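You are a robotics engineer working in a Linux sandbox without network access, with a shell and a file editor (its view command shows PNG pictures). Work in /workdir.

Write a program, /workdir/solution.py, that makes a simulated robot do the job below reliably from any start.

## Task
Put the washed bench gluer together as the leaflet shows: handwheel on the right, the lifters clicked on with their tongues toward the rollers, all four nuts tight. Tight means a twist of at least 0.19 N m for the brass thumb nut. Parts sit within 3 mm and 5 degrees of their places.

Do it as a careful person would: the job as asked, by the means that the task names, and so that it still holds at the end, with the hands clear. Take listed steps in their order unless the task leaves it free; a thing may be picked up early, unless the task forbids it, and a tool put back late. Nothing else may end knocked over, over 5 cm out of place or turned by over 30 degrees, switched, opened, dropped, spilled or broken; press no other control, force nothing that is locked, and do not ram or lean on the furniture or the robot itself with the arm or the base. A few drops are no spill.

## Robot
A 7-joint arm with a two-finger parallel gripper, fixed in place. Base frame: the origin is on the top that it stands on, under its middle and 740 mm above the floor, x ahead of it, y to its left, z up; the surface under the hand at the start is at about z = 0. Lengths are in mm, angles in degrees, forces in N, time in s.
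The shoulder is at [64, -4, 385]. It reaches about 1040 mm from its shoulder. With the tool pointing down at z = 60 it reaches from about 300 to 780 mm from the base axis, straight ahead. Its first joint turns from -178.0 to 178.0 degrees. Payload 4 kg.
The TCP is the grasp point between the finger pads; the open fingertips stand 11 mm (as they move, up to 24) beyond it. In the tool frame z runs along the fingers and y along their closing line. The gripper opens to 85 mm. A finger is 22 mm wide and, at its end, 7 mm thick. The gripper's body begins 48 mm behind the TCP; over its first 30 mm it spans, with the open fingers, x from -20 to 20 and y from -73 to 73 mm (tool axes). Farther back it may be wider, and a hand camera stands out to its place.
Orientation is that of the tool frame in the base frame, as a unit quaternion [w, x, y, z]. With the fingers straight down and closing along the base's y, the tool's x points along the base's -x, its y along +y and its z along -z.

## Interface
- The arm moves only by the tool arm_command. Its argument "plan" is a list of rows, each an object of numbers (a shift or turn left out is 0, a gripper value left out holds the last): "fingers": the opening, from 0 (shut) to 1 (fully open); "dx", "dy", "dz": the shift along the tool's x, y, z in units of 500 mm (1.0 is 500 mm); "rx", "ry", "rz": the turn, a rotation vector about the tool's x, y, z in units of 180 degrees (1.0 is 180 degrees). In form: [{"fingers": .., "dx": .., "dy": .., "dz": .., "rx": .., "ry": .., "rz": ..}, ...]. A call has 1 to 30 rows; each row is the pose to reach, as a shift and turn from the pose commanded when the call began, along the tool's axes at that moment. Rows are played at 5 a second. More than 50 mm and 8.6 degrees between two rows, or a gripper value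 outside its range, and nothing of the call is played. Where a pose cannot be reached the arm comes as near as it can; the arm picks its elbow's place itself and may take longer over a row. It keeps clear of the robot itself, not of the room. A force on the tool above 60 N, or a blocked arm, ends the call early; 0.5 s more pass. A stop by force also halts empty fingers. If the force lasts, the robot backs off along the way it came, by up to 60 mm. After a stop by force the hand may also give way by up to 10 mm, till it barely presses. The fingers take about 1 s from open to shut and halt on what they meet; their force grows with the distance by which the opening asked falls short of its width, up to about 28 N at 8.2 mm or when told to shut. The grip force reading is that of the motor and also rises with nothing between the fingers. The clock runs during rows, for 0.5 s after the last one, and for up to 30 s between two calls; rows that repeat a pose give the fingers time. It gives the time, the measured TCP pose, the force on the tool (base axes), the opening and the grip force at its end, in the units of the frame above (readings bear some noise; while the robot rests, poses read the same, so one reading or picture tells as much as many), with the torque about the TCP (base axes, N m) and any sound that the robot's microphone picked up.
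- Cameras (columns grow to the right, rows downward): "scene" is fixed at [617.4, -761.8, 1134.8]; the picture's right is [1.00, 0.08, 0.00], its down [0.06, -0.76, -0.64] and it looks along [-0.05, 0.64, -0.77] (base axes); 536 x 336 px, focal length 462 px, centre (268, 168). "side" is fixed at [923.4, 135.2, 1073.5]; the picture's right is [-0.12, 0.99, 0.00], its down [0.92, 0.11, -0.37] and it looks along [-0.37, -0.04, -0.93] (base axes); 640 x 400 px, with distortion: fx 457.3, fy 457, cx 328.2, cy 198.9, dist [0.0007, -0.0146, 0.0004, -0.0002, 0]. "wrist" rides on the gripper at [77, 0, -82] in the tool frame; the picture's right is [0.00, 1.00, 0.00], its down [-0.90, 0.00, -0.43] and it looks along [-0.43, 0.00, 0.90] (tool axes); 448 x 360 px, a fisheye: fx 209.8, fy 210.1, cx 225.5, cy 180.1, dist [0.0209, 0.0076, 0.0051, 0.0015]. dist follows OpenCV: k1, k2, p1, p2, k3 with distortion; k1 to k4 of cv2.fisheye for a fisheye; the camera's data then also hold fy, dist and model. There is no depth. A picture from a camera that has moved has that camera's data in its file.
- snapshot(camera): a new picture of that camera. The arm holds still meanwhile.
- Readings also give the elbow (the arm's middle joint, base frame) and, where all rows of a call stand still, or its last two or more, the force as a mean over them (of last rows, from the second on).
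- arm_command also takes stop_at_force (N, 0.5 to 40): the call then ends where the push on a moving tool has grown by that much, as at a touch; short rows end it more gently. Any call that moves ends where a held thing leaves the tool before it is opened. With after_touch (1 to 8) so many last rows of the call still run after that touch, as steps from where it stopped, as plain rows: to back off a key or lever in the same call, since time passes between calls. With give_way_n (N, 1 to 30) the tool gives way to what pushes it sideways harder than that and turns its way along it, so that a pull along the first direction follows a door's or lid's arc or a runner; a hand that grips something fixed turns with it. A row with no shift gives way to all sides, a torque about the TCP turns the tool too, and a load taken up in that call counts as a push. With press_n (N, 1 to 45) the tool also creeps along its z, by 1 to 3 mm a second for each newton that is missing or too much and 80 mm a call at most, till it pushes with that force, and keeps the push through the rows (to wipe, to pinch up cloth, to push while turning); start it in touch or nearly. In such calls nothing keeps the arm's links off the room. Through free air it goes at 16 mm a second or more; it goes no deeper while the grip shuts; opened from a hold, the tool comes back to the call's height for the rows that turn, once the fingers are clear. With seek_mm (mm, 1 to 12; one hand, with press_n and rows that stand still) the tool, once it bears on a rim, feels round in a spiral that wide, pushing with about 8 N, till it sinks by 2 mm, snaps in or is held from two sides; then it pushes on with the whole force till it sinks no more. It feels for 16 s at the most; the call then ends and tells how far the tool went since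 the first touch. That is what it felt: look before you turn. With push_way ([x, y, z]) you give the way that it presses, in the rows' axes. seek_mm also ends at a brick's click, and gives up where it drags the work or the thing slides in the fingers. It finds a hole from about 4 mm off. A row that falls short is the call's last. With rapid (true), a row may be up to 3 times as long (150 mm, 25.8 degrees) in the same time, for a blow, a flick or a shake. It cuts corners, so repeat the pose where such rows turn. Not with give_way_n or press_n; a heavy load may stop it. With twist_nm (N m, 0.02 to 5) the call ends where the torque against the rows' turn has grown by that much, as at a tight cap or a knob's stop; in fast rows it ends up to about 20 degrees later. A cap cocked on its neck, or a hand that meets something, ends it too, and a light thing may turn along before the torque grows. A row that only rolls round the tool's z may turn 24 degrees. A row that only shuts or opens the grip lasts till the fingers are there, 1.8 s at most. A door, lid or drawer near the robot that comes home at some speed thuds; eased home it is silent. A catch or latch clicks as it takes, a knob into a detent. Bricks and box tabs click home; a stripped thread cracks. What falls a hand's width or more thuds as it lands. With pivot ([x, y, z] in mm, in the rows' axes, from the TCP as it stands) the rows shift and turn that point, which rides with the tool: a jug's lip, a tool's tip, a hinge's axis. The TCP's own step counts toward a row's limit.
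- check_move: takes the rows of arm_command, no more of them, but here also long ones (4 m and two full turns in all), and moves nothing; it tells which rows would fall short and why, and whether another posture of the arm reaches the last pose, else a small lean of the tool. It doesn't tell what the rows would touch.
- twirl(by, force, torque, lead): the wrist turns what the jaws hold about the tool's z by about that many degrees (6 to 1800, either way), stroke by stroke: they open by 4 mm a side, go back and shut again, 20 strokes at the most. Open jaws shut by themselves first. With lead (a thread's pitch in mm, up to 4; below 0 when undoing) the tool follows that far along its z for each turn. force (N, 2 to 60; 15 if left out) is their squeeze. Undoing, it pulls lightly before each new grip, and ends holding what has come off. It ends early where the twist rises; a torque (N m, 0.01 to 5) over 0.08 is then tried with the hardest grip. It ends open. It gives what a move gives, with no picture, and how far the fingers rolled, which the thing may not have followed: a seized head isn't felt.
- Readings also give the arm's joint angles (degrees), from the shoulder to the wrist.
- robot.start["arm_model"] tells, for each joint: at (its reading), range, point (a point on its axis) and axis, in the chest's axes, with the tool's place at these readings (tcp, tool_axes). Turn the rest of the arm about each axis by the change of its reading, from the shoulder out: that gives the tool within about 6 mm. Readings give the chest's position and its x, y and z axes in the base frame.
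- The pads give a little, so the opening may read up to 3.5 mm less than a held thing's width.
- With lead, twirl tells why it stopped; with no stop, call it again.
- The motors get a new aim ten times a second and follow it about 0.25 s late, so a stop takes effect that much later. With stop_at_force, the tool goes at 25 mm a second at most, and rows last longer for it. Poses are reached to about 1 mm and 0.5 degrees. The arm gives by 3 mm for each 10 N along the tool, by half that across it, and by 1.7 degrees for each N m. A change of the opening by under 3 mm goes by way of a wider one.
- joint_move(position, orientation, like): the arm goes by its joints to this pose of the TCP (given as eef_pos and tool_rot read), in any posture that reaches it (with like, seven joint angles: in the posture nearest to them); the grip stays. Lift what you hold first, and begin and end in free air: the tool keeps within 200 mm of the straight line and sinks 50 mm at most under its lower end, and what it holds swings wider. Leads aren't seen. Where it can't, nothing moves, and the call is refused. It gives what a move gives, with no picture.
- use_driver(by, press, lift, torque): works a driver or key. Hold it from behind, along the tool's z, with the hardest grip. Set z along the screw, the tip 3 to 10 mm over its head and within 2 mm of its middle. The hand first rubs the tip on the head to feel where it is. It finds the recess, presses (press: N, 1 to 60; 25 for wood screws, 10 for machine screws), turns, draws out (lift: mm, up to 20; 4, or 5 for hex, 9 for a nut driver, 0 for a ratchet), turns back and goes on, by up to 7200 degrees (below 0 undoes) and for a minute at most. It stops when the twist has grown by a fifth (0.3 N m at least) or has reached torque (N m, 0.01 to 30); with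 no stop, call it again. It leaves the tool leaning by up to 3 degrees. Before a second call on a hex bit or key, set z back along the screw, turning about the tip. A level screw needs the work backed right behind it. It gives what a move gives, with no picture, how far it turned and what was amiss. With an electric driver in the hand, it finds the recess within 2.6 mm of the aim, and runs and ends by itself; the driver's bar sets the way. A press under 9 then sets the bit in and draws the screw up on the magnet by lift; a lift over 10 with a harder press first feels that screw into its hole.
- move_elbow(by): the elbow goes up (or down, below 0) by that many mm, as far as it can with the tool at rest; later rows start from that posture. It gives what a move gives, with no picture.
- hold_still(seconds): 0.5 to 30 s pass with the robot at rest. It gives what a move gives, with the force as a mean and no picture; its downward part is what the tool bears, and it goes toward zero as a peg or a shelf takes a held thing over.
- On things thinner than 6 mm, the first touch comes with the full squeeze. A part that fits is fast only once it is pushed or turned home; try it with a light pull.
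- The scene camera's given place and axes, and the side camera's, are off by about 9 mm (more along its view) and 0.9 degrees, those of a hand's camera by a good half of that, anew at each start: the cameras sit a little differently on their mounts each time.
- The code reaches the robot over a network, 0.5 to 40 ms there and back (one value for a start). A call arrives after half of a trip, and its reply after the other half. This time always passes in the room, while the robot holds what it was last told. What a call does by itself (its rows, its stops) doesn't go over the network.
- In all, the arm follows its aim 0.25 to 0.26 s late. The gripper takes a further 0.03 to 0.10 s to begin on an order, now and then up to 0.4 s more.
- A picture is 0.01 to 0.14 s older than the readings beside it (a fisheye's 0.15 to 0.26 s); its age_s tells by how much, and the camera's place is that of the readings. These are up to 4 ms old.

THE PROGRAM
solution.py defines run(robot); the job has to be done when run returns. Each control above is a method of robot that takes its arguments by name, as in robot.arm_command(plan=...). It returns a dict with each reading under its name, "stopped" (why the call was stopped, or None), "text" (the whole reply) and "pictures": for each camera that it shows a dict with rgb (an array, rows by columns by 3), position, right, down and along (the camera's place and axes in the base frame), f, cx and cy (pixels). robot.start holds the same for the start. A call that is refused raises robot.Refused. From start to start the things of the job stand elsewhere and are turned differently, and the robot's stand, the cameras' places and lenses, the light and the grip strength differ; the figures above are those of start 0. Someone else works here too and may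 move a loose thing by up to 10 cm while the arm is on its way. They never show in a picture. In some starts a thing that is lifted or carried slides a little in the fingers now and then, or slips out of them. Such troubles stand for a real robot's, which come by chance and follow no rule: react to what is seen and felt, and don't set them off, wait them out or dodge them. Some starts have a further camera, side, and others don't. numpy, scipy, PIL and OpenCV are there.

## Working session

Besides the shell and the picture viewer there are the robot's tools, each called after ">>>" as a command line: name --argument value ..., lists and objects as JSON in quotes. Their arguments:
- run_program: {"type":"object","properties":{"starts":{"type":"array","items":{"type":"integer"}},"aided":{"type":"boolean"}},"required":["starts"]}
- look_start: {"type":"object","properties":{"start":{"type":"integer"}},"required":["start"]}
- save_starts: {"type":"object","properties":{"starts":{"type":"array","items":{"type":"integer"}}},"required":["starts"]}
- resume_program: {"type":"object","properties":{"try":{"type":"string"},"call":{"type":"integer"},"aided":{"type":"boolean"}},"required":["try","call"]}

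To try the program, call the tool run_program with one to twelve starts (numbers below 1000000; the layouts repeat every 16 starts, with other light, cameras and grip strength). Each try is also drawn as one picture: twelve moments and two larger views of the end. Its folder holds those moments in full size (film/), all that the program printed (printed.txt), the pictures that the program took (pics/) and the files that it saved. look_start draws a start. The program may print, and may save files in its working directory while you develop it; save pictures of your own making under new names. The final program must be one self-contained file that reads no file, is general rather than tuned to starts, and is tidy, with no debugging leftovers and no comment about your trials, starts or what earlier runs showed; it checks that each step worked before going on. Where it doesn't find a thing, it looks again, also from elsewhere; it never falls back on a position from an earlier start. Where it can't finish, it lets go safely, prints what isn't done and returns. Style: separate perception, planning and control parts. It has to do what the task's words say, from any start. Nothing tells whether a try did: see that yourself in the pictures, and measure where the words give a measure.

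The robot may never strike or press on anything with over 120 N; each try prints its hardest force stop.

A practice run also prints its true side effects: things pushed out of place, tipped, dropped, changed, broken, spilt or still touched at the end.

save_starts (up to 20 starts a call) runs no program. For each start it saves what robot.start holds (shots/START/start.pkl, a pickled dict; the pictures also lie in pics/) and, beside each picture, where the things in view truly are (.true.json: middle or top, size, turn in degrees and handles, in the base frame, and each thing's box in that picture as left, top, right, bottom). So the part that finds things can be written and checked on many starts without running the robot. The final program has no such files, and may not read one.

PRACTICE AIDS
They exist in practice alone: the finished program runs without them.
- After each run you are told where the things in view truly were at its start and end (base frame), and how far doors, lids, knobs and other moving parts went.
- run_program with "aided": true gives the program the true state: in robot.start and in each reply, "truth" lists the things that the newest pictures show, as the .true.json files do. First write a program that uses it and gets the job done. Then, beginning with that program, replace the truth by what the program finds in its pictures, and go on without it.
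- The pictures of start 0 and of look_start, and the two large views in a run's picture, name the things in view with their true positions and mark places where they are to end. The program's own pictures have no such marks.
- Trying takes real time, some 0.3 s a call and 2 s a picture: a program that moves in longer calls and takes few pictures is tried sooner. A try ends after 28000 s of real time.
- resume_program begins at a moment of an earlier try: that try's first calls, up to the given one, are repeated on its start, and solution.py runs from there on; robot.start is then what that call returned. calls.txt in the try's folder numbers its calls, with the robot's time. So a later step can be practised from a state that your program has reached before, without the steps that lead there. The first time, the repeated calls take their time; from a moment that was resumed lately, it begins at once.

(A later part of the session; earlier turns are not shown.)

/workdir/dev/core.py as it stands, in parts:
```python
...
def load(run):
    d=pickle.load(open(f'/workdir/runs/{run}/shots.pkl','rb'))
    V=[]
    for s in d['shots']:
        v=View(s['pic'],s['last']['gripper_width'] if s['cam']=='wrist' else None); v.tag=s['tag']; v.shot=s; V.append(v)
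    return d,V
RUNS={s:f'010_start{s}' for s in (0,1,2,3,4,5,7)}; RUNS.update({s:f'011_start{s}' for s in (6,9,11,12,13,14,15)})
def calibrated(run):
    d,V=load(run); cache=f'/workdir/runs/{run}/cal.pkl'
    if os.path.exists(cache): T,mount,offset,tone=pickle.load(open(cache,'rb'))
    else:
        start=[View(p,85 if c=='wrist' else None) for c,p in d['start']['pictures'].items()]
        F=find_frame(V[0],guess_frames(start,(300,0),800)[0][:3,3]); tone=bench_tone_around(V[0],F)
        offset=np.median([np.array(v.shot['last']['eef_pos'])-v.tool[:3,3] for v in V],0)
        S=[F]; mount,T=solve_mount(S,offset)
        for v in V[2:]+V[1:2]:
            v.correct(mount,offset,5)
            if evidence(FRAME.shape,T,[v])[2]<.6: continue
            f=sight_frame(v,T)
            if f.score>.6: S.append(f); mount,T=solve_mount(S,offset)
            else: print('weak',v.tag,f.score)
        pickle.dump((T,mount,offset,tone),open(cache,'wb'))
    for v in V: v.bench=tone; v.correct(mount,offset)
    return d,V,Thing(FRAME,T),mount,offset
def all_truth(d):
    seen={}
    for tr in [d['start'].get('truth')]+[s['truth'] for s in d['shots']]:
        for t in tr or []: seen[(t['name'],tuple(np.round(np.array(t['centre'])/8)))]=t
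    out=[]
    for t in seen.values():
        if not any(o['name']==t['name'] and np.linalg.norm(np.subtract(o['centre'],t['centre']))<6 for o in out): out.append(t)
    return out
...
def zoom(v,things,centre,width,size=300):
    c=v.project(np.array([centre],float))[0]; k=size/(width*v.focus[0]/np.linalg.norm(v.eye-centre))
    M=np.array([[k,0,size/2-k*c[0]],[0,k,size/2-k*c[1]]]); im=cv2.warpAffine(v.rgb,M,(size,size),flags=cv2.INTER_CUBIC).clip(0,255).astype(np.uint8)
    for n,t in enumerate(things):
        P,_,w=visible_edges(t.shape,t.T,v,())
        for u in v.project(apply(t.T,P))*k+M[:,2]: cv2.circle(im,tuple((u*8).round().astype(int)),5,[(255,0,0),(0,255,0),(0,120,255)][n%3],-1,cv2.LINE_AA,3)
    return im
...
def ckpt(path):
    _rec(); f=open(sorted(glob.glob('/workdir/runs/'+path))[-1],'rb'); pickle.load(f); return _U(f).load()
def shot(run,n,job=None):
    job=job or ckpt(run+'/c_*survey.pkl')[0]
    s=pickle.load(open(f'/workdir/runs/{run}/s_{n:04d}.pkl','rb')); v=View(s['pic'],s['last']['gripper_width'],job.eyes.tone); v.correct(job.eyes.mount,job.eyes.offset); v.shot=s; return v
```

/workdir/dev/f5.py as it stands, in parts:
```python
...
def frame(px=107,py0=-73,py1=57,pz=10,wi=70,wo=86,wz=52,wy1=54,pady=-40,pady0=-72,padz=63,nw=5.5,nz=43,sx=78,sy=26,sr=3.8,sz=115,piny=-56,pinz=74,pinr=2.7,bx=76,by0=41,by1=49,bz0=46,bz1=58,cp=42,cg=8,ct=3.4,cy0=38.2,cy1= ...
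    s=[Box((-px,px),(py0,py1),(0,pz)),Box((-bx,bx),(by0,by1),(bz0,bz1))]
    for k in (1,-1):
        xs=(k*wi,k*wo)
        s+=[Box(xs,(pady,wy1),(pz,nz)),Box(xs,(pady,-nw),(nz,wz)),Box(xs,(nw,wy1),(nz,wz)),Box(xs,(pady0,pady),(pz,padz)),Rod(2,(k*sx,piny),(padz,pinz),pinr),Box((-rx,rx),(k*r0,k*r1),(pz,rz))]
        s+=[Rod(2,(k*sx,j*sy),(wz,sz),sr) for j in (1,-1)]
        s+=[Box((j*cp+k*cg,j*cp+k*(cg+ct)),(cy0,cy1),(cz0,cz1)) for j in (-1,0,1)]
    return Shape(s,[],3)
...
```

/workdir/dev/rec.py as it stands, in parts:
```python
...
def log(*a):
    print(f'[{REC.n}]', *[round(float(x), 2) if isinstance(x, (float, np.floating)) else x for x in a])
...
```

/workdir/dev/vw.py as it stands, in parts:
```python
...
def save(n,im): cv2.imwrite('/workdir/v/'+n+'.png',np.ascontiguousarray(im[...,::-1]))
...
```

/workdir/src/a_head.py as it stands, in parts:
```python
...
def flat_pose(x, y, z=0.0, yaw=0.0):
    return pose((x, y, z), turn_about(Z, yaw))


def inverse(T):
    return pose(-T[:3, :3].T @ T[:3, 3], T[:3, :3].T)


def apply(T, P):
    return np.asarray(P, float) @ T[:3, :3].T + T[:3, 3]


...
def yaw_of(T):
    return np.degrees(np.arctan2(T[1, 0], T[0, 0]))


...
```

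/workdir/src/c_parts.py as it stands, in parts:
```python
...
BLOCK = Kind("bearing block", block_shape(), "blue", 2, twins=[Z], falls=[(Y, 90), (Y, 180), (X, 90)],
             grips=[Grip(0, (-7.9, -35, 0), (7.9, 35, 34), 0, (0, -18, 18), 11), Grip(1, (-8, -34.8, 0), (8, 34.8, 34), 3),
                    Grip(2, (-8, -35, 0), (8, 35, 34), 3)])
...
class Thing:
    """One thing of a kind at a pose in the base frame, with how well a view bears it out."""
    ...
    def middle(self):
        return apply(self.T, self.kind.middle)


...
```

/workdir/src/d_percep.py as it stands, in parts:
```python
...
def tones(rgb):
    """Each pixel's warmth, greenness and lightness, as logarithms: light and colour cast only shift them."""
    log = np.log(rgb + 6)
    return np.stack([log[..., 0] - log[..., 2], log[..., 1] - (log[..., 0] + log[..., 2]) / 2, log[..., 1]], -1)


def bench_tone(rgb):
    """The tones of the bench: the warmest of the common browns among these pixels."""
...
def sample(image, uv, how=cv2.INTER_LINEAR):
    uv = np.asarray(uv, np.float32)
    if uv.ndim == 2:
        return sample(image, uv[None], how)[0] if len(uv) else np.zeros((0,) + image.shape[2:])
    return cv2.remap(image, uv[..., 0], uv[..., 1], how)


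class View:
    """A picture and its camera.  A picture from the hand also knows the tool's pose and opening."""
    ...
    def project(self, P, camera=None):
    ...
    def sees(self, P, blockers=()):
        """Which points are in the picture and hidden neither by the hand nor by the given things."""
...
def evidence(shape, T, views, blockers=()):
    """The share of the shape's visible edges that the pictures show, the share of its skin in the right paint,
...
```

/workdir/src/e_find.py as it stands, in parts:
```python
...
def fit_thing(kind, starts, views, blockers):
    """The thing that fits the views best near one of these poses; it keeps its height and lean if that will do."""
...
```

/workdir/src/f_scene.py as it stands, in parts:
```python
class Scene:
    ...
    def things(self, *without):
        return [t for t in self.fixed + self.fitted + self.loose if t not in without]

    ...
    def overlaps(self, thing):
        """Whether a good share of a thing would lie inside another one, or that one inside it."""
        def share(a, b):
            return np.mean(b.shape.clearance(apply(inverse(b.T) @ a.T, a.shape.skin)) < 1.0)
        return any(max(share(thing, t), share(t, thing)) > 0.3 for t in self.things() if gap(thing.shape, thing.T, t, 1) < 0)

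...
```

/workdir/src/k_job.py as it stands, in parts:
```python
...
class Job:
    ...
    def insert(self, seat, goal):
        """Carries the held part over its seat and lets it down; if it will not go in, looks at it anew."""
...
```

```bash
cd /workdir; cat > dev/lg.sh <<'EOF'
#!/bin/bash
# lg.sh run [pattern]
grep -vE "\]    fit |TOUCHong as the tool got$|CHECKPOINT (over|done)|hardest|stops so" runs/$1/log.txt | grep -E "${2:-.}" | sed -E 's/ t=[0-9.]+ p=\[[^]]*\]//; s/ m=\[[^]]*\]//; s/'"'"'push_way'"'"': \[[^]]*\],? ?//' | cut -c1-${3:-210}
EOF
chmod +x dev/lg.sh; dev/lg.sh 023_start0 "down|seek|confirm|TROUBLE|nut|twirl|NOT|REFUSED|check|way out|joint_mo|snug"
```

```text
[100] [('leaflet', 0.64), ('table', 0.82), ('roller', 0.83), ('roller', 0.81), ('trough', 0.87), ('rest', 0.83), ('block', 0.94), ('block', 0.89), ('lifter', 0.9), ('lifter', 0.86), ('lifter', 0.84), ('nut', 0.
[125] down [ 0.65 -0.01 -0.53] []
[131] confirm 0.93 at goal 0.38 rise 1.96 1.77
[153] down [ 0.31  0.2  -0.05] []
[159] confirm 0.9 at goal 0.8 rise 0.98 0.72
[182] down [0.19 1.08 9.91] []
   [183] arm_comm 3 {'press_n': 9.0, 'seek_mm': 3.0} f=[-0.2, -0.9, 0.1] w=14.2 q7=-63 the tool went since the first touch: [-0.2, -0.8, -9.8] | stopped in row 3: it sank and bears again, or is held from two si
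[183] seek [-0.19  0.16  0.23]
[190] confirm 0.94 at goal 0.93 rise 0.47 0.83
[213] down [ 0.04  0.41 -0.17] ['snap']
[219] confirm 0.94 at goal 0.89 rise 1.35 0.79
[243] down [0.49 0.9  9.51] []
   [244] arm_comm 3 {'press_n': 9.0, 'seek_mm': 3.0} f=[0.9, -1.7, 0.4] w=14.2 q7=102 the tool went since the first touch: [0.1, -1.1, -9.7] | heard: snap | stopped in row 3: it sank and bears again, or is held
[244] seek [ 0.18 -0.26 -0.09]
[250] confirm 0.89 at goal 0.87 rise 0.69 0.9
[273] down [0.43 0.22 0.47] []
[279] confirm 0.8 at goal 0.72 rise 0.86 0.91
[303] down [0.71 1.12 0.06] []
[309] confirm 0.83 at goal 0.48 rise 1.61 1.57
[332] down [0.58 0.76 0.23] []
[338] confirm 0.8 at goal 0.49 rise 3.03 2.33
[343] confirm 0.82 at goal 0.65 rise 0.64 0.98
[370] down [-0.58 -0.44  3.29] []
   [371] arm_comm 3 {'press_n': 9.0, 'seek_mm': 3.0} f=[5.3, -9.1, 6.8] w=23.6 q7=13 the tool went since the first touch: [0.0, 3.6, -0.1]
[371] seek [ 1.87  1.46 -0.21]
[377] confirm 0.77 at goal 0.42 rise -0.75 2.13
[396] put down at 0.35 [ 0.1 -0.4  1.3]
[422] down [ 0.73 -0.43  9.37] []
   [423] arm_comm 3 {'press_n': 9.0, 'seek_mm': 3.0} f=[-0.4, 1.9, 5.0] w=69.9 q7=29 the tool went since the first touch: [0.2, 0.8, -1.3]
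[423] seek [1.18 0.82 0.86]
[429] confirm 0.73 at goal 0.6 rise 1.02 2.21
[434] TROUBLE the top strap is no longer where it was
[462] down [0.33 0.33 2.15] []
[468] confirm 0.77 at goal 0.74 rise 0.5 0.22
[473] hover thumb nut [661.52 199.82   5.8 ] moved 0.48 0.0 score 0.9
[491] down [0.18 0.27 7.39] []
[495] nut 0.91 7.39 False [274.0, 142.4, 720.2]
   [498] twirl 0 {'by': 1800.0, 'force': 60, 'torque': 0.13, 'lead': 1.25} f=[0.1, -0.1, -0.5] w=38.3 q7=-162 fingers rolled: 820.0 | strokes: 6
[500] nut 0.9 4.2 False [232.4, 245.1, 676.1]
   [503] twirl 0 {'by': 1408.940845218217, 'force': 60, 'torque': 0.13, 'lead': 1.25} f=[1.0, -0.3, 0.2] w=37.6 q7=-161 fingers rolled: 720.0 | strokes: 5
[505] nut 0.91 1.81 False [233.7, 256.2, 671.2]
   [508] twirl 0 {'by': 721.4902966409991, 'force': 60, 'torque': 0.13, 'lead': 1.25} f=[0.0, -0.6, 0.4] w=37.6 q7=-39 fingers rolled: 604.0 | strokes: 6 | stopped: the twist at the wrist rose to the torque ask
[510] nut 0.78 -0.62 True [283.3, 129.3, 719.5]
[513] CHECKPOINT snug11
   [514] twirl 0 {'by': 90.0, 'force': 60, 'torque': 0.38, 'lead': 1.25} f=[0.5, -0.3, 0.2] w=37.6 q7=-43 fingers rolled: 46.0 | strokes: 2 | stopped: the twist at the wrist rose to the torque asked for
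   [515] twirl 0 {'by': 45.0, 'force': 60, 'torque': 0.2, 'lead': 1.25} f=[0.1, 0.1, -0.3] w=37.6 q7=-43 fingers rolled: 1.0 | strokes: 2 | stopped: the twist at the wrist rose to the torque asked for
```

```bash
cd /workdir; for s in 5 15; do echo == $s; dev/lg.sh 023_start$s "\] (down|seek|confirm|TROUBLE|nut|way out)|twirl|NOT|REFUSED|check|joint_mo|snug" 190; done; echo == 3;  dev/lg.sh 023_start3 "TROUBLE|way out|seek|confirm|block"
```

```text
== 5
[89] down [-0.09  0.27  0.07] []
[95] confirm 0.77 at goal 0.71 rise 0.33 2.06
[116] down [-0.01  0.32  0.26] []
[122] confirm 0.87 at goal 0.84 rise 0.89 0.7
[144] down [ 0.21 -0.1  -0.03] ['snap']
[150] confirm 0.9 at goal 0.88 rise 0.51 0.72
[175] down [0.12 0.21 1.26] ['snap']
[181] confirm 0.88 at goal 0.87 rise 0.73 0.57
[203] down [ 0.58  0.38 10.77] []
[204] seek [ 0.11 -0.56  0.85]
[210] confirm 0.93 at goal 0.93 rise 0.6 0.68
[233] down [0.32 0.12 0.09] []
[239] confirm 0.84 at goal 0.75 rise -0.55 0.35
[264] down [-0.53  0.02 -0.2 ] []
[270] confirm 0.81 at goal 0.66 rise -0.68 1.25
[313] down [0.46 0.27 0.15] []
[319] confirm 0.78 at goal 0.77 rise -0.06 0.38
[344] down [ 0.36 -0.66  0.16] []
[350] confirm 0.79 at goal 0.52 rise 0.84 0.36
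[370] down [-0.35 -0.63 -0.26] []
[376] confirm 0.63 at goal 0.62 rise 0.3 0.89
[397] down [-0.23 -0.19  0.06] []
[403] confirm 0.77 at goal 0.73 rise 0.67 1.12
[424] down [0.4  0.91 7.23] []
[428] nut 0.92 7.69 False [266.3, 154.9, 720.8]
   [431] twirl 0 {'by': 1800.0, 'force': 60, 'torque': 0.13, 'lead': 1.25} f=[-0.1, 0.1, 0.5] w=37.4 q7=-170 fingers rolled: 830.0 | strokes: 6
[433] nut 0.75 4.01 False [228.2, 258.7, 666.4]
   [435] twirl 0 {'by': 1354.860430047478, 'force': 60, 'torque': 0.13, 'lead': 1.25} f=[0.6, 0.6, 0.6] w=37.4 q7=-160 fingers rolled: 710.0 | strokes: 5
[437] nut 0.88 2.18 False [230.7, 258.5, 671.5]
   [439] twirl 0 {'by': 828.1992587920122, 'force': 60, 'torque': 0.13, 'lead': 1.25} f=[0.1, 0.2, -0.7] w=37.4 q7=-41 fingers rolled: 605.0 | strokes: 6 | stopped: the twist at the wrist ro
[441] nut 0.83 -0.16 True [285.6, 131.8, 713.9]
[443] CHECKPOINT snug11
   [444] twirl 0 {'by': 90.0, 'force': 60, 'torque': 0.38, 'lead': 1.25} f=[0.2, 0.8, 0.7] w=36.8 q7=-105 fingers rolled: 90.0 | strokes: 2
   [445] twirl 0 {'by': 45.0, 'force': 60, 'torque': 0.2, 'lead': 1.25} f=[0.3, 0.7, -0.2] w=37.4 q7=-115 fingers rolled: 10.0 | strokes: 2 | stopped: the twist at the wrist rose to the torq
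== 15
[121] down [ 0.71 -0.31 39.96] []
[122] seek [ 4.42  0.15 16.93]
[133] down [ 0.15  0.03 19.1 ] []
[134] seek [-1.89  0.36  0.52]
[140] confirm 0.85 at goal 0.65 rise 1.05 1.09
[160] down [-0.12  0.17 -0.17] []
[166] confirm 0.89 at goal 0.86 rise 0.62 0.57
[187] down [-0.04  0.67  0.28] ['snap']
[193] confirm 0.91 at goal 0.9 rise 0.86 0.65
[209] TROUBLE the arm stopped on its way: stopped in row 7: the held thing left the tool; the commanded pose is now the measured one
[234] down [0.15 0.06 0.25] ['snap']
[240] confirm 0.91 at goal 0.9 rise 0.26 0.47
[258] TROUBLE the fingers missed the sheet lifter
[282] down [ 0.12 -0.02 11.36] []
[283] seek [-1.2  -5.49  7.24]
[293] down [-0.07  0.26  7.27] []
[294] seek [ 0.04 -2.28 -2.47]
[300] confirm 0.9 at goal 0.89 rise 0.77 0.29
[321] down [ 0.5   0.3  -0.36] []
[327] confirm 0.85 at goal 0.82 rise 0.27 0.39
[352] down [0.07 0.21 0.1 ] []
[358] confirm 0.84 at goal 0.77 rise 0.58 1.01
[403] down [ 0.14 -0.76 -0.24] []
[409] confirm 0.86 at goal 0.77 rise 1.36 0.49
[432] down [ 0.14  0.46 -1.68] []
[438] confirm 0.85 at goal 0.61 rise -0.11 0.75
[460] down [ 0.13 -0.14  0.72] []
[466] confirm 0.75 at goal 0.73 rise 0.72 1.72
[487] down [0.35 0.06 0.79] []
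[493] confirm 0.84 at goal 0.83 rise 0.32 1.66
[514] down [0.29 0.37 7.9 ] []
[518] nut 0.91 7.74 False [247.2, 128.5, 740.1]
   [521] twirl 0 {'by': 1800.0, 'force': 60, 'torque': 0.13, 'lead': 1.25} f=[-0.5, 0.0, 0.0] w=37.2 q7=-164 fingers rolled: 830.0 | strokes: 6
[523] nut 0.85 4.46 False [230.6, 223.3, 697.1]
   [525] twirl 0 {'by': 1485.7966019103005, 'force': 60, 'torque': 0.13, 'lead': 1.25} f=[0.7, 0.6, -0.2] w=37.2 q7=-164 fingers rolled: 720.0 | strokes: 5
[527] nut 0.89 2.45 False [238.9, 225.1, 695.4]
   [529] twirl 0 {'by': 906.2707663048654, 'force': 60, 'torque': 0.13, 'lead': 1.25} f=[0.0, 0.3, -0.4] w=37.2 q7=-41 fingers rolled: 605.0 | strokes: 6 | stopped: the twist at the wrist ro
[531] nut 0.89 0.58 True [267.8, 100.4, 735.0]
[534] CHECKPOINT snug11
   [535] twirl 0 {'by': 90.0, 'force': 60, 'torque': 0.38, 'lead': 1.25} f=[0.9, -0.1, -0.4] w=36.7 q7=-99 fingers rolled: 90.0 | strokes: 2
   [536] twirl 0 {'by': 45.0, 'force': 60, 'torque': 0.2, 'lead': 1.25} f=[-0.2, -1.3, -0.7] w=37.1 q7=-109 fingers rolled: 2.0 | strokes: 2 | stopped: the twist at the wrist rose to the tor
== 3
[97] [('leaflet', 0.55), ('table', 0.74), ('roller', 0.72), ('roller', 0.66), ('trough', 0.66), ('rest', 0.81), ('rest', 0.78), ('block', 0.89), ('block', 0.68), ('lifter', 0.83), ('lifter', 0.83), ('lifter', 0
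[127] confirm 0.82 at goal 0.62 rise 0.86 1.52
[154] confirm 0.88 at goal 0.78 rise 0.43 0.57
   [177] arm_comm 3 {'press_n': 9.0, 'seek_mm': 3.0} f=[-0.9, -0.9, 0.8] w=13.7 q7=-73 the tool went since the first touch: [0.0, 0.5, -0.7] | heard: snap | stopped in row 3: it sank and bears again, or is held
[177] seek [ 0.33 -0.34 -0.34]
[183] confirm 0.81 at goal 0.81 rise 0.75 0.48
[211] confirm 0.86 at goal 0.88 rise 0.55 0.65
[242] confirm 0.83 at goal 0.76 rise 0.75 1.11
[274] confirm 0.77 at goal 0.72 rise 0.71 0.32
[278] TROUBLE the arm stopped on its way: stopped in row 16: the arm was blocked (upper arm on something outside); the commanded pose is now the measured one
[284] TROUBLE the bearing block is no longer where it was
[289] hover bearing block [382.25  44.61  16.8 ] moved 0.75 0.36 score 0.92
   [308] arm_comm 3 {'press_n': 9.0, 'seek_mm': 3.0} f=[-0.1, -1.2, 5.5] w=16.1 q7=88 the tool went since the first touch: [0.5, -0.6, -0.4]
[308] seek [-0.53  0.11 -0.85]
[314] confirm 0.71 at goal 0.63 rise -0.96 0.66
[336] hover bearing block [ 367.51 -187.51   17.03] moved 8.92 11.89 score 0.63
[341] hover bearing block [ 374.14 -190.79   17.01] moved 7.4 0.2 score 0.83
[345] TROUBLE the bearing block is no longer where it was
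[353] TROUBLE the bearing block is no longer where it was
[361] TROUBLE the bearing block is no longer where it was
[369] TROUBLE the bearing block is no longer where it was
[377] TROUBLE the bearing block is no longer where it was
<run_path>.Trouble: the bearing block is no longer where it was
```

```bash
cd /workdir; awk '/CHECKPOINT done5/,/CHECKPOINT over6/' runs/023_start3/log.txt | cut -c1-330 | grep -v "   fit"; sed -n '274,285p' runs/023_start3/calls.txt; awk '/CHECKPOINT over2/,/CHECKPOINT done2/' runs/023_start0/log.txt | cut -c1-400; cat > /tmp/a.py <<'EOF'
import sys; sys.path.insert(0,'/workdir/dev')
exec(open('/workdir/dev/core.py').read())
for n in (273,280,284):
    try: s=pickle.load(open(f'/workdir/runs/023_start3/s_{n:04d}.pkl','rb'))['last']; print(n,s['eef_pos'],s['joint angles'],s['elbow'])
    except Exception as e: print(n,e)
EOF
python /tmp/a.py; ls runs/023_start3/film | head -20
```

```text
[275] CHECKPOINT done5
   [278] arm_comm 18 {} t=414.3 p=[371.9, -219.2, 127.0] f=[0.6, 0.1, 0.8] m=[-0.02, 0.02, -0.02] w=85.3 q7=86 the upper arm leant on something, up to 73 N | hardest press of base, trunk or arm so far: 72 N | stops so far: 1 | stopped in row 16: the arm was blocked (upper arm on something outside); the commanded pose is now the 
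[278] TROUBLE the arm stopped on its way: stopped in row 16: the arm was blocked (upper arm on something outside); the commanded pose is now the measured one
   [279] move_elb 0 {'by': 70.233432426852} t=428.1 p=[371.5, -218.9, 126.7] f=[-0.3, 0.2, -0.1] m=[0.0, -0.01, -0.02] w=85.3 q7=120 the upper arm leant on something, up to 15 N
[284] TROUBLE the bearing block is no longer where it was
[289] hover bearing block [382.25  44.61  16.8 ] moved 0.75 0.36 score 0.92
[295] grip 16.1 15.8 off [-1.   -0.94  0.33] force 22.7
[298] held 0.93 w 16.1 force [ 0.3  0.8 -0.8]
[302] held 0.91 w 16.1 force [-0.4 -0.1 -1.1]
[303] CHECKPOINT over6
274 393.1 s snapshot
275 394.2 s hold_still
276 406.6 s check_move
277 410.7 s arm_command
278 414.3 s arm_command
279 428.1 s move_elbow
280 428.3 s check_move
281 430.0 s arm_command
282 431.1 s move_elbow
283 432.2 s hold_still
284 432.2 s snapshot
285 434.6 s move_elbow
[178] CHECKPOINT over2
   [182] arm_comm 11 {'stop_at_force': 5.0} t=262.8 p=[459.5, 226.8, 100.1] f=[-0.4, -0.4, 0.3] m=[-0.02, 0.02, 0.02] w=14.2 q7=-63 stopped in row 7: TOUCHong as the tool got
[182] down [0.19 1.08 9.91] []
   [183] arm_comm 3 {'press_n': 9.0, 'push_way': [0.008155451172708316, -0.0011970387778613772, 0.9999660272800944], 'seek_mm': 3.0} t=265.8 p=[459.7, 226.2, 90.3] f=[-0.2, -0.9, 0.1] m=[0.01, -0.02, 0.01] w=14.2 q7=-63 the tool went since the first touch: [-0.2, -0.8, -9.8] | stopped in row 3: it sank and bears again, or is held from two sides; the commanded pose is now the measured one
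[183] seek [-0.19  0.16  0.23]
   [184] arm_comm 3 {'press_n': 10.0, 'push_way': [-0.003378412146291244, -0.002928623546932942, 0.9999900046977924]} t=266.9 p=[459.9, 226.3, 90.2] f=[-2.9, -2.7, 10.7] m=[-0.02, 0.1, -0.01] w=14.2 q7=-63 heard: snap
[190] confirm 0.94 at goal 0.93 rise 0.47 0.83
[191] CHECKPOINT done2
273 [Errno 2] No such file or directory: '/workdir/runs/023_start3/s_0273.pkl'
280 [Errno 2] No such file or directory: '/workdir/runs/023_start3/s_0280.pkl'
284 [359.0, -224.6, 89.8] [-69.6, 52.4, -17.9, 109.1, -18.5, 37.5, 137.7] [170.1, -312.2, 642.3]
00_0s.png
01_30s.png
02_54s.png
03_99s.png
04_128s.png
05_161s.png
06_203s.png
07_251s.png
08_313s.png
09_414s.png
10_519s.png
11_654s.png
```

View /workdir/runs/023_start3/film.png

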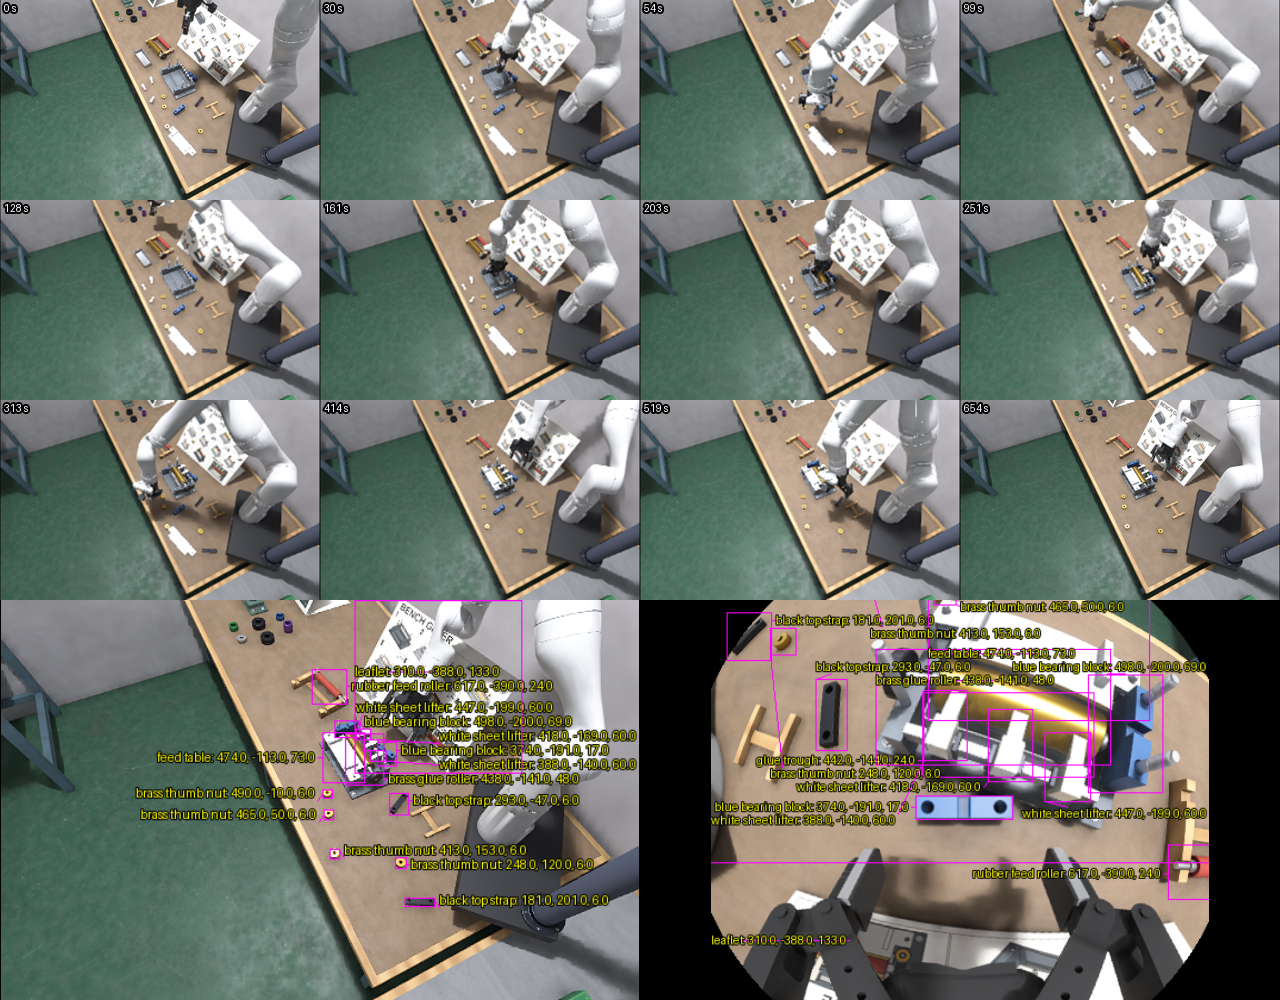

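```bash
cd /workdir; cat > dev/t11.py <<'EOF'
from core import *
ims=[]
for s in RUNS:
    d,V,F,mount,offset=calibrated(RUNS[s])
    start=[View(p,None) for c,p in d['start']['pictures'].items() if c!='wrist']
    xs=np.arange(-1100,1100,5.); ys=np.arange(700,-400,-5.)
    G=np.stack(np.meshgrid(xs,ys),-1); P=apply(F.T,np.dstack([G,np.zeros(G.shape[:2])]))
    im=np.zeros(P.shape,np.float32)
    for v in start:
        uv=v.project(P); c=sample(v.clear,uv)>0.5; im[c]=sample(v.rgb,uv)[c]
    im=im.astype(np.uint8).copy()
    px=lambda p:(int((p[0]+1100)/5),int((700-p[1])/5))
    for y in (200,300,400,500): cv2.line(im,px((-1100,y)),px((-1000,y)),(255,0,0),1); cv2.line(im,px((1000,y)),px((1100,y)),(255,0,0),1)
    b=apply(inverse(F.T),np.zeros(3)); cv2.circle(im,px(b),4,(0,255,0),-1)
    L=[t for t in all_truth(d) if t['name']=='leaflet']
    lf=apply(inverse(F.T),L[0]['centre']) if L else None
    cv2.putText(im,str(s),(4,16),0,.6,(255,255,0),2); ims.append(im)
    print(s,'yaw',round(yaw_of(F.T),1),'base in frame',b[:2].round(),'leaflet',None if lf is None else lf[:2].round(), None if lf is None else round((L[0]['yaw']-yaw_of(F.T)+90)%180-90))
while len(ims)%3: ims.append(ims[0]*0)
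save('a',np.vstack([np.hstack(ims[i:i+3]) for i in range(0,len(ims),3)]))
EOF
cd dev; python t11.py
```

```text
0 yaw 45.1 base in frame [-485.  211.] leaflet [ 37. 285.] 8
1 yaw -180.0 base in frame [365. 310.] leaflet [-33. 281.] -2
2 yaw 179.9 base in frame [414. 311.] leaflet [ -3. 280.] 9
3 yaw 135.2 base in frame [416. 209.] leaflet [-77. 266.] 12
4 yaw 45.1 base in frame [-485.  211.] leaflet [ 79. 280.] -7
5 yaw 44.9 base in frame [-485.  209.] leaflet [ 65. 278.] -2
7 yaw 45.1 base in frame [-485.  210.] leaflet [-51. 294.] 6
6 yaw -179.7 base in frame [416. 308.] leaflet [-47. 263.] -7
9 yaw 179.9 base in frame [415. 311.] leaflet [-122.  252.] -3
11 yaw 180.0 base in frame [415. 260.] leaflet [ 24. 296.] 6
12 yaw -180.0 base in frame [415. 310.] leaflet [-119.  211.] 8
13 yaw -179.9 base in frame [416. 309.] leaflet [-59. 286.] 5
14 yaw 90.2 base in frame [416. 309.] leaflet [-10. 295.] 2
15 yaw 45.1 base in frame [-384.  211.] leaflet [ 46. 276.] 11
```

View /workdir/v/a.png

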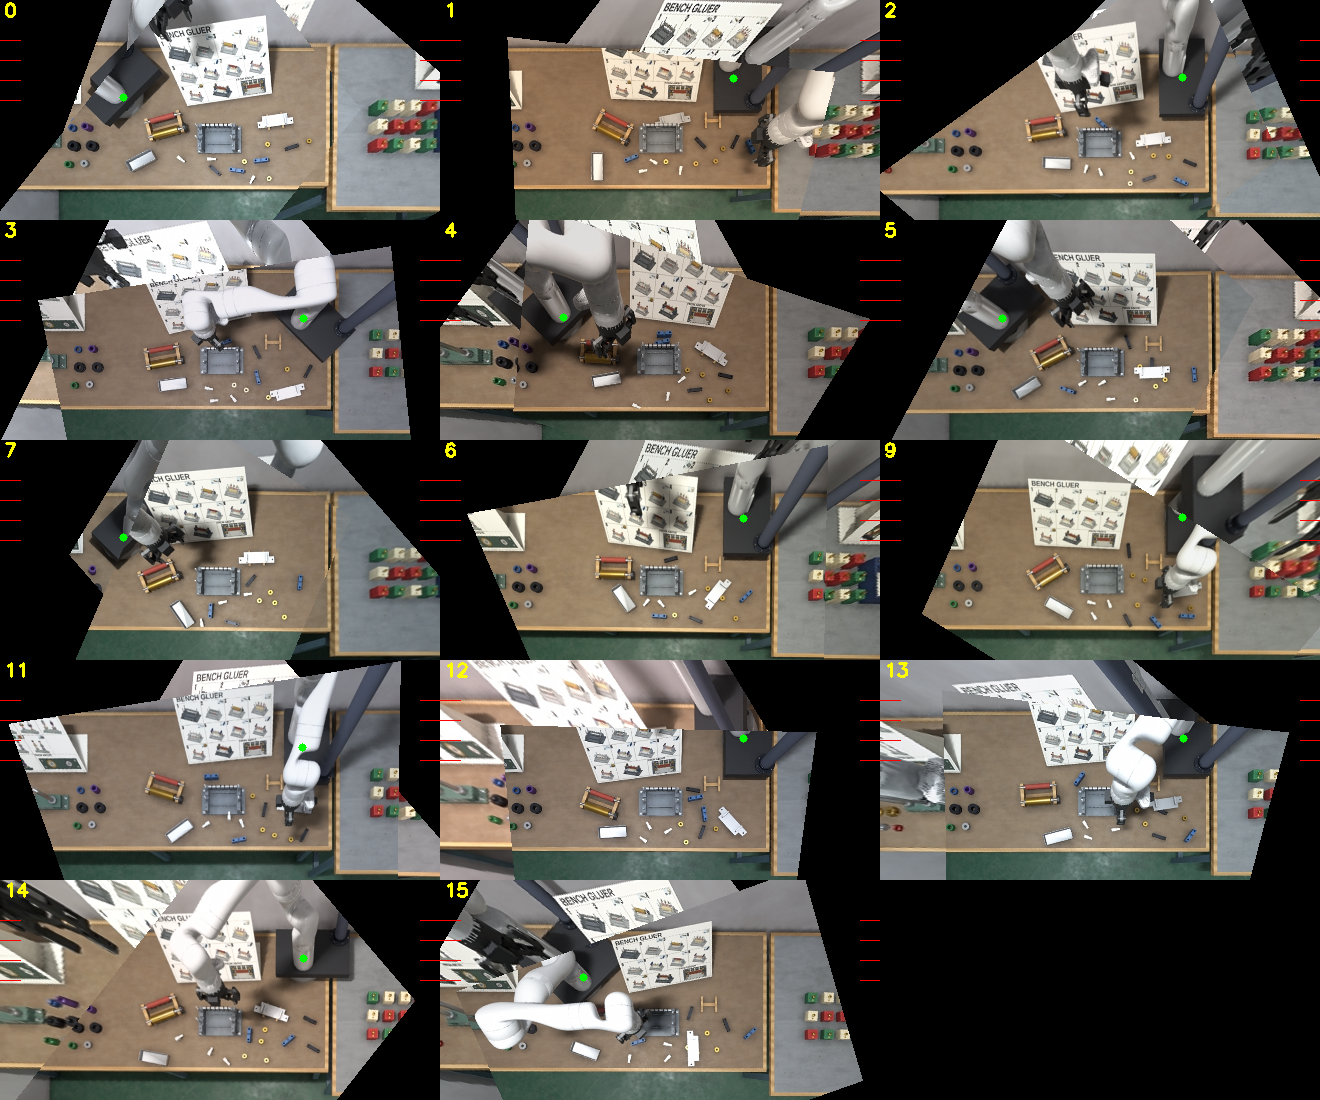

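```bash
cd /workdir; awk '/CHECKPOINT done6/,0' runs/023_start3/log.txt | cut -c1-200 | head -20; ls runs/023_start3/s_03[1-7]*; cat > /tmp/a.py <<'EOF'
import sys; sys.path.insert(0,'/workdir/dev')
exec(open('/workdir/dev/core.py').read())
job,_=ckpt('023_start3/c_*done6*')
print([(t.kind.name,t.middle.round(),round(t.score,2)) for t in job.scene.loose if t.kind is BLOCK],[(t.kind.name,t.middle.round(),round(t.score,2)) for t in job.scene.hints])
B=Thing(BLOCK,flat_pose(374.1,-190.8,0,65-90)); ims=[]
for f in sorted(glob.glob('/workdir/runs/023_start3/s_03[2-4]*.pkl'))[-6:]:
    n=int(f[-8:-4]); v=shot('023_start3',n,job)
    r=fit_thing(BLOCK,[B.T],[v],job.scene.fixed+job.scene.fitted)
    print(n,r.middle,yaw_of(r.T),r.score,evidence(BLOCK.shape,r.T,[v],job.scene.fixed+job.scene.fitted), job.scene.overlaps(r)); ims.append(zoom(v,[r],B.middle,200,400))
save('a',np.vstack([np.hstack(ims[:3]),np.hstack(ims[3:])]))
EOF
python /tmp/a.py
```

```text
[315] CHECKPOINT done6
[336] hover bearing block [ 367.51 -187.51   17.03] moved 8.92 11.89 score 0.63
[341] hover bearing block [ 374.14 -190.79   17.01] moved 7.4 0.2 score 0.83
[345] TROUBLE the bearing block is no longer where it was
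[353] TROUBLE the bearing block is no longer where it was
[361] TROUBLE the bearing block is no longer where it was
[369] TROUBLE the bearing block is no longer where it was
[377] TROUBLE the bearing block is no longer where it was
Traceback (most recent call last):
  File "solution.py", line 1868, in run
    try: end = main(r) or end
               ~~~~^^^
  File "solution.py", line 1885, in run
    job.fit(seat)
    ~~~~~~~^^^^^^
  File "solution.py", line 1773, in fit
    goal = self.fetch(seat)
  File "solution.py", line 1692, in fetch
    hold, goal = self.hand.approach(cover or thing, self.planner.to_bench)
                 ~~~~~~~~~~~~~~~~~~^^^^^^^^^^^^^^^^^^^^^^^^^^^^^^^^^^^^^^^
runs/023_start3/s_0314.pkl
runs/023_start3/s_0319.pkl
runs/023_start3/s_0323.pkl
runs/023_start3/s_0327.pkl
runs/023_start3/s_0331.pkl
runs/023_start3/s_0336.pkl
runs/023_start3/s_0341.pkl
runs/023_start3/s_0345.pkl
runs/023_start3/s_0349.pkl
runs/023_start3/s_0353.pkl
runs/023_start3/s_0357.pkl
runs/023_start3/s_0361.pkl
runs/023_start3/s_0365.pkl
runs/023_start3/s_0369.pkl
runs/023_start3/s_0373.pkl
runs/023_start3/s_0377.pkl
[] [('feed table', array([ 708., -237.,    9.]), np.float64(0.37)), ('sheet lifter', array([ 751., -270.,   12.]), np.float64(0.31)), ('thumb nut', array([489., -10.,   6.]), np.float64(0.53)), ('thumb nut', array([465.,  50.,   6.]), np.float64(0.39)), ('thumb nut', array([489., -10.,   6.]), np.float64(0.53)), ('thumb nut', array([465.,  50.,   6.]), np.float64(0.39)), ('thumb nut', array([489., -10.,   6.]), np.float64(0.53)), ('thumb nut', array([465.,  50.,   6.]), np.float64(0.39)), ('thumb nut', array([489., -10.,   6.]), np.float64(0.53)), ('thumb nut', array([465.,  50.,   6.]), np.float64(0.39))]
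327 [ 374.1 -190.8   17. ] -25.000000000000004 0.0 (0.0, 0.0, 0.0) False
331 [ 373.95 -188.91   16.99] -23.50257502045275 0.0 (np.float64(0.14410930335461195), np.float64(0.0), np.float64(0.11921913305845842)) False
336 [ 375.58 -190.13   17.  ] -26.304003059070496 0.04197889966987683 (np.float64(0.10938845382988523), np.float64(0.24187993887892437), np.float64(0.9195954823973563)) False
341 [ 371.51 -189.77   17.  ] -25.259728266143128 0.016237830961773565 (np.float64(0.15514301571591835), np.float64(0.1023318142516534), np.float64(0.9999999999894869)) False
345 [ 377.63 -188.12   17.  ] -19.914771820491087 0.0 (np.float64(0.19063306151857476), np.float64(0.038818433222844416), np.float64(0.9387270813244661)) False
349 [ 372.14 -188.7    17.  ] -28.596420495823793 0.10032304195560958 (np.float64(0.1526355577645178), np.float64(0.37863588086855027), np.float64(0.806119257079206)) False
```

View /workdir/v/a.png

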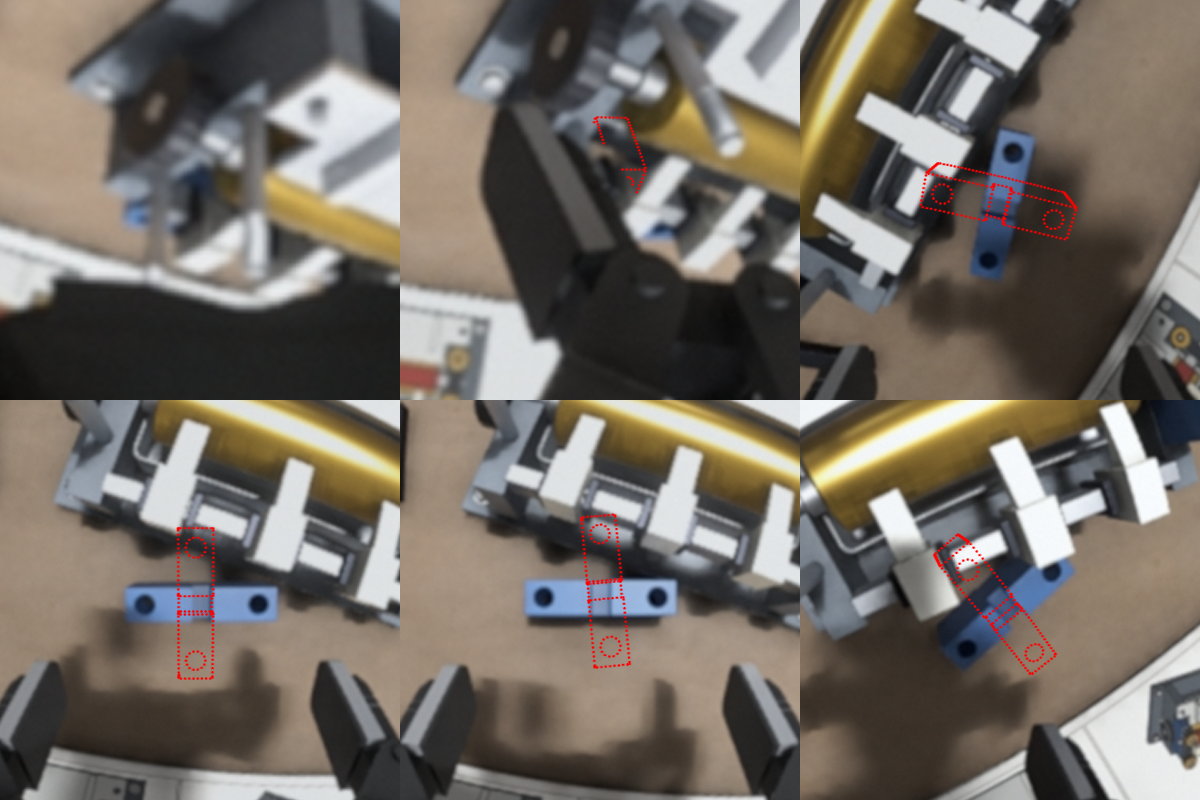

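```bash
cd /workdir; sed -i 's/65-90/65/; s/s_03\[2-4\]\*.pkl.))\[-6:\]/s_03[345]*.pkl'"'"'))[1:7]/' /tmp/a.py; python /tmp/a.py | tail -6
```

```text
336 [ 374.16 -190.61   16.99] 64.78102460718667 0.9495733780203602 (np.float64(0.9495733780203602), np.float64(0.8764902179962726), np.float64(0.9999999999889512)) False
341 [ 374.08 -190.76   16.97] 64.70792781179726 0.8152797471608275 (np.float64(0.8868971208213452), np.float64(0.5096247569311119), np.float64(0.9999999999893084)) False
345 [ 374.67 -190.77   16.98] 65.07802713914846 0.2677531658823034 (np.float64(0.9093415111017287), np.float64(0.1972236572362689), np.float64(0.9999999999893808)) False
349 [ 374.31 -190.52   17.02] 64.84635736185977 0.8428517834617644 (np.float64(0.8428517834617644), np.float64(0.7304140592841911), np.float64(0.8806212632423343)) False
353 [ 374.46 -190.56   17.02] 64.98764218595356 0.22089379231790499 (np.float64(0.7677501056123387), np.float64(0.19385787165846466), np.float64(0.9999999999893858)) False
357 [ 374.24 -190.71   17.03] 64.68654979138255 0.8517131063225957 (np.float64(0.8517131063225957), np.float64(0.7346584897514905), np.float64(0.8804984767543563)) False
```

View /workdir/v/a.png

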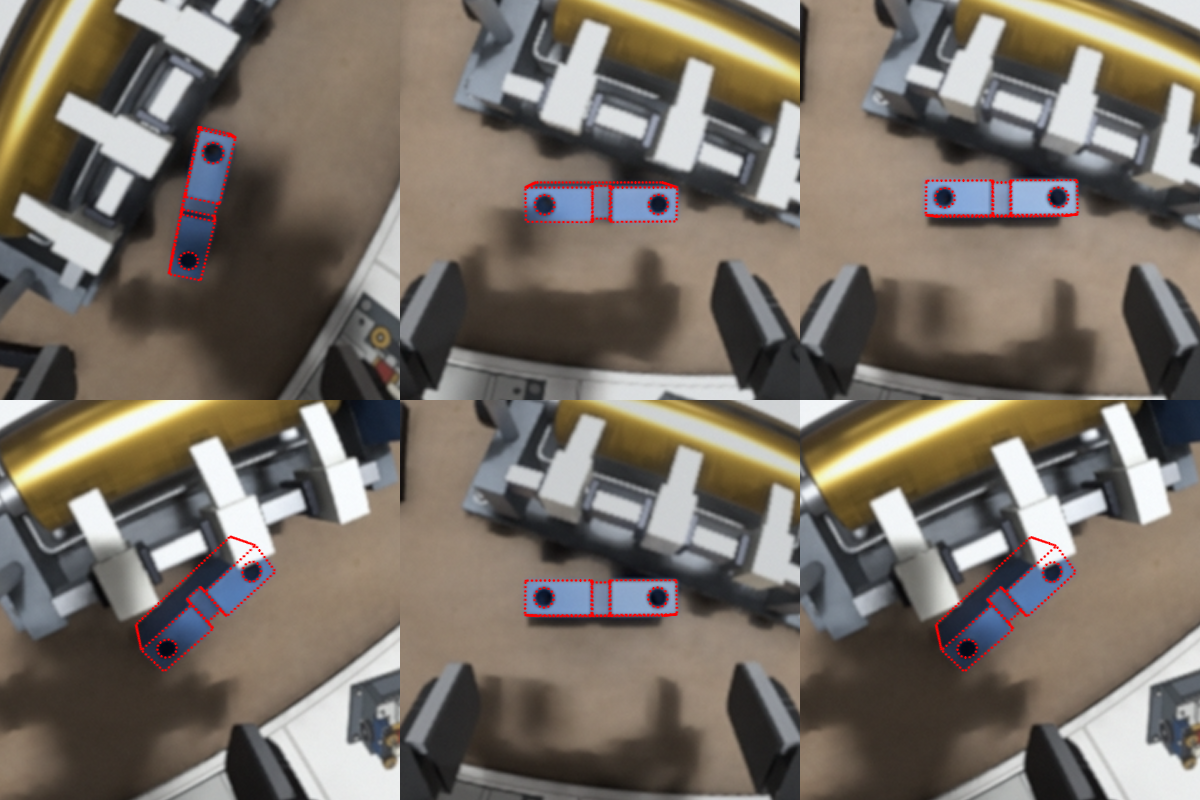

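```bash
cd /workdir; cat > /tmp/a.py <<'EOF'
import sys; sys.path.insert(0,'/workdir/dev')
exec(open('/workdir/dev/core.py').read())
job,_=ckpt('023_start3/c_*done6*')
B=Thing(BLOCK,flat_pose(374.1,-190.8,0,65)); print('tone',job.eyes.tone)
for n in (336,341,345,353):
    v=shot('023_start3',n,job)
    P=apply(B.T,[(0,y,34) for y in (-15,-10,10,15)]); c=sample(v.rgb,v.project(P)).mean(0)
    Q=apply(job.scene.frame.T,[(x,y,10.4) for x,y in ((-97,20),(-97,-10),(97,20),(97,0))]); 
    print(n,c,tones(c)-job.eyes.tone, bench_tone(v.rgb), [(tones(c)-job.eyes.tone).round(2) for c in sample(v.rgb,v.project(Q[v.sees(Q,job.scene.things())]))])
st=pickle.load(open('/workdir/shots/3/start.pkl','rb')); print(st['arm_model'],st['chest position'])
EOF
python /tmp/a.py
```

```text
tone [0.25 0.01 4.87]
336 [ 69.18  94.15 132.01] [-0.85 -0.02 -0.26] [0.28 0.01 4.78] []
341 [123.72 156.27 205.2 ] [-0.73 -0.03  0.22] [0.26 0.01 4.97] []
345 [147.56 177.62 219.51] [-0.63 -0.02  0.34] [0.25 0.01 5.02] []
353 [133.55 161.64 199.79] [-0.64 -0.02  0.25] [0.26 0.01 4.93] []
{'at': [4.61, 19.44, 40.97, 93.63, -13.27, 71.9, -141.09], 'range': [[-175.0, 175.0], [-126.0, 126.0], [-175.0, 175.0], [2.0, 145.0], [-175.0, 175.0], [-117.0, 117.0], [-175.0, 175.0]], 'point': [[60.0, 0.0, -128.3], [60.4, -5.4, 0.0], [130.7, -6.1, 198.4], [204.1, 4.6, 395.4], [361.8, -114.6, 329.3], [440.3, -177.7, 296.4], [440.4, -177.6, 128.9]], 'axis': [[0.0, 0.0, 1.0], [-0.0803, 0.9968, 0.0], [-0.3318, -0.0267, -0.943], [0.5556, 0.8023, -0.2182], [-0.7398, 0.5968, 0.3105], [0.6279, 0.7783, 0.0], [-0.0001, 0.0001, 1.0]], 'slides': [False, False, False, False, False, False, False], 'tcp': [440.5, -177.6, -13.1], 'tool_axes': [[-1.0, -0.0003, -0.0001], [-0.0003, 1.0, -0.0001], [0.0001, -0.0001, -1.0]]} [-0.1, -0.2, 384.8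]
```

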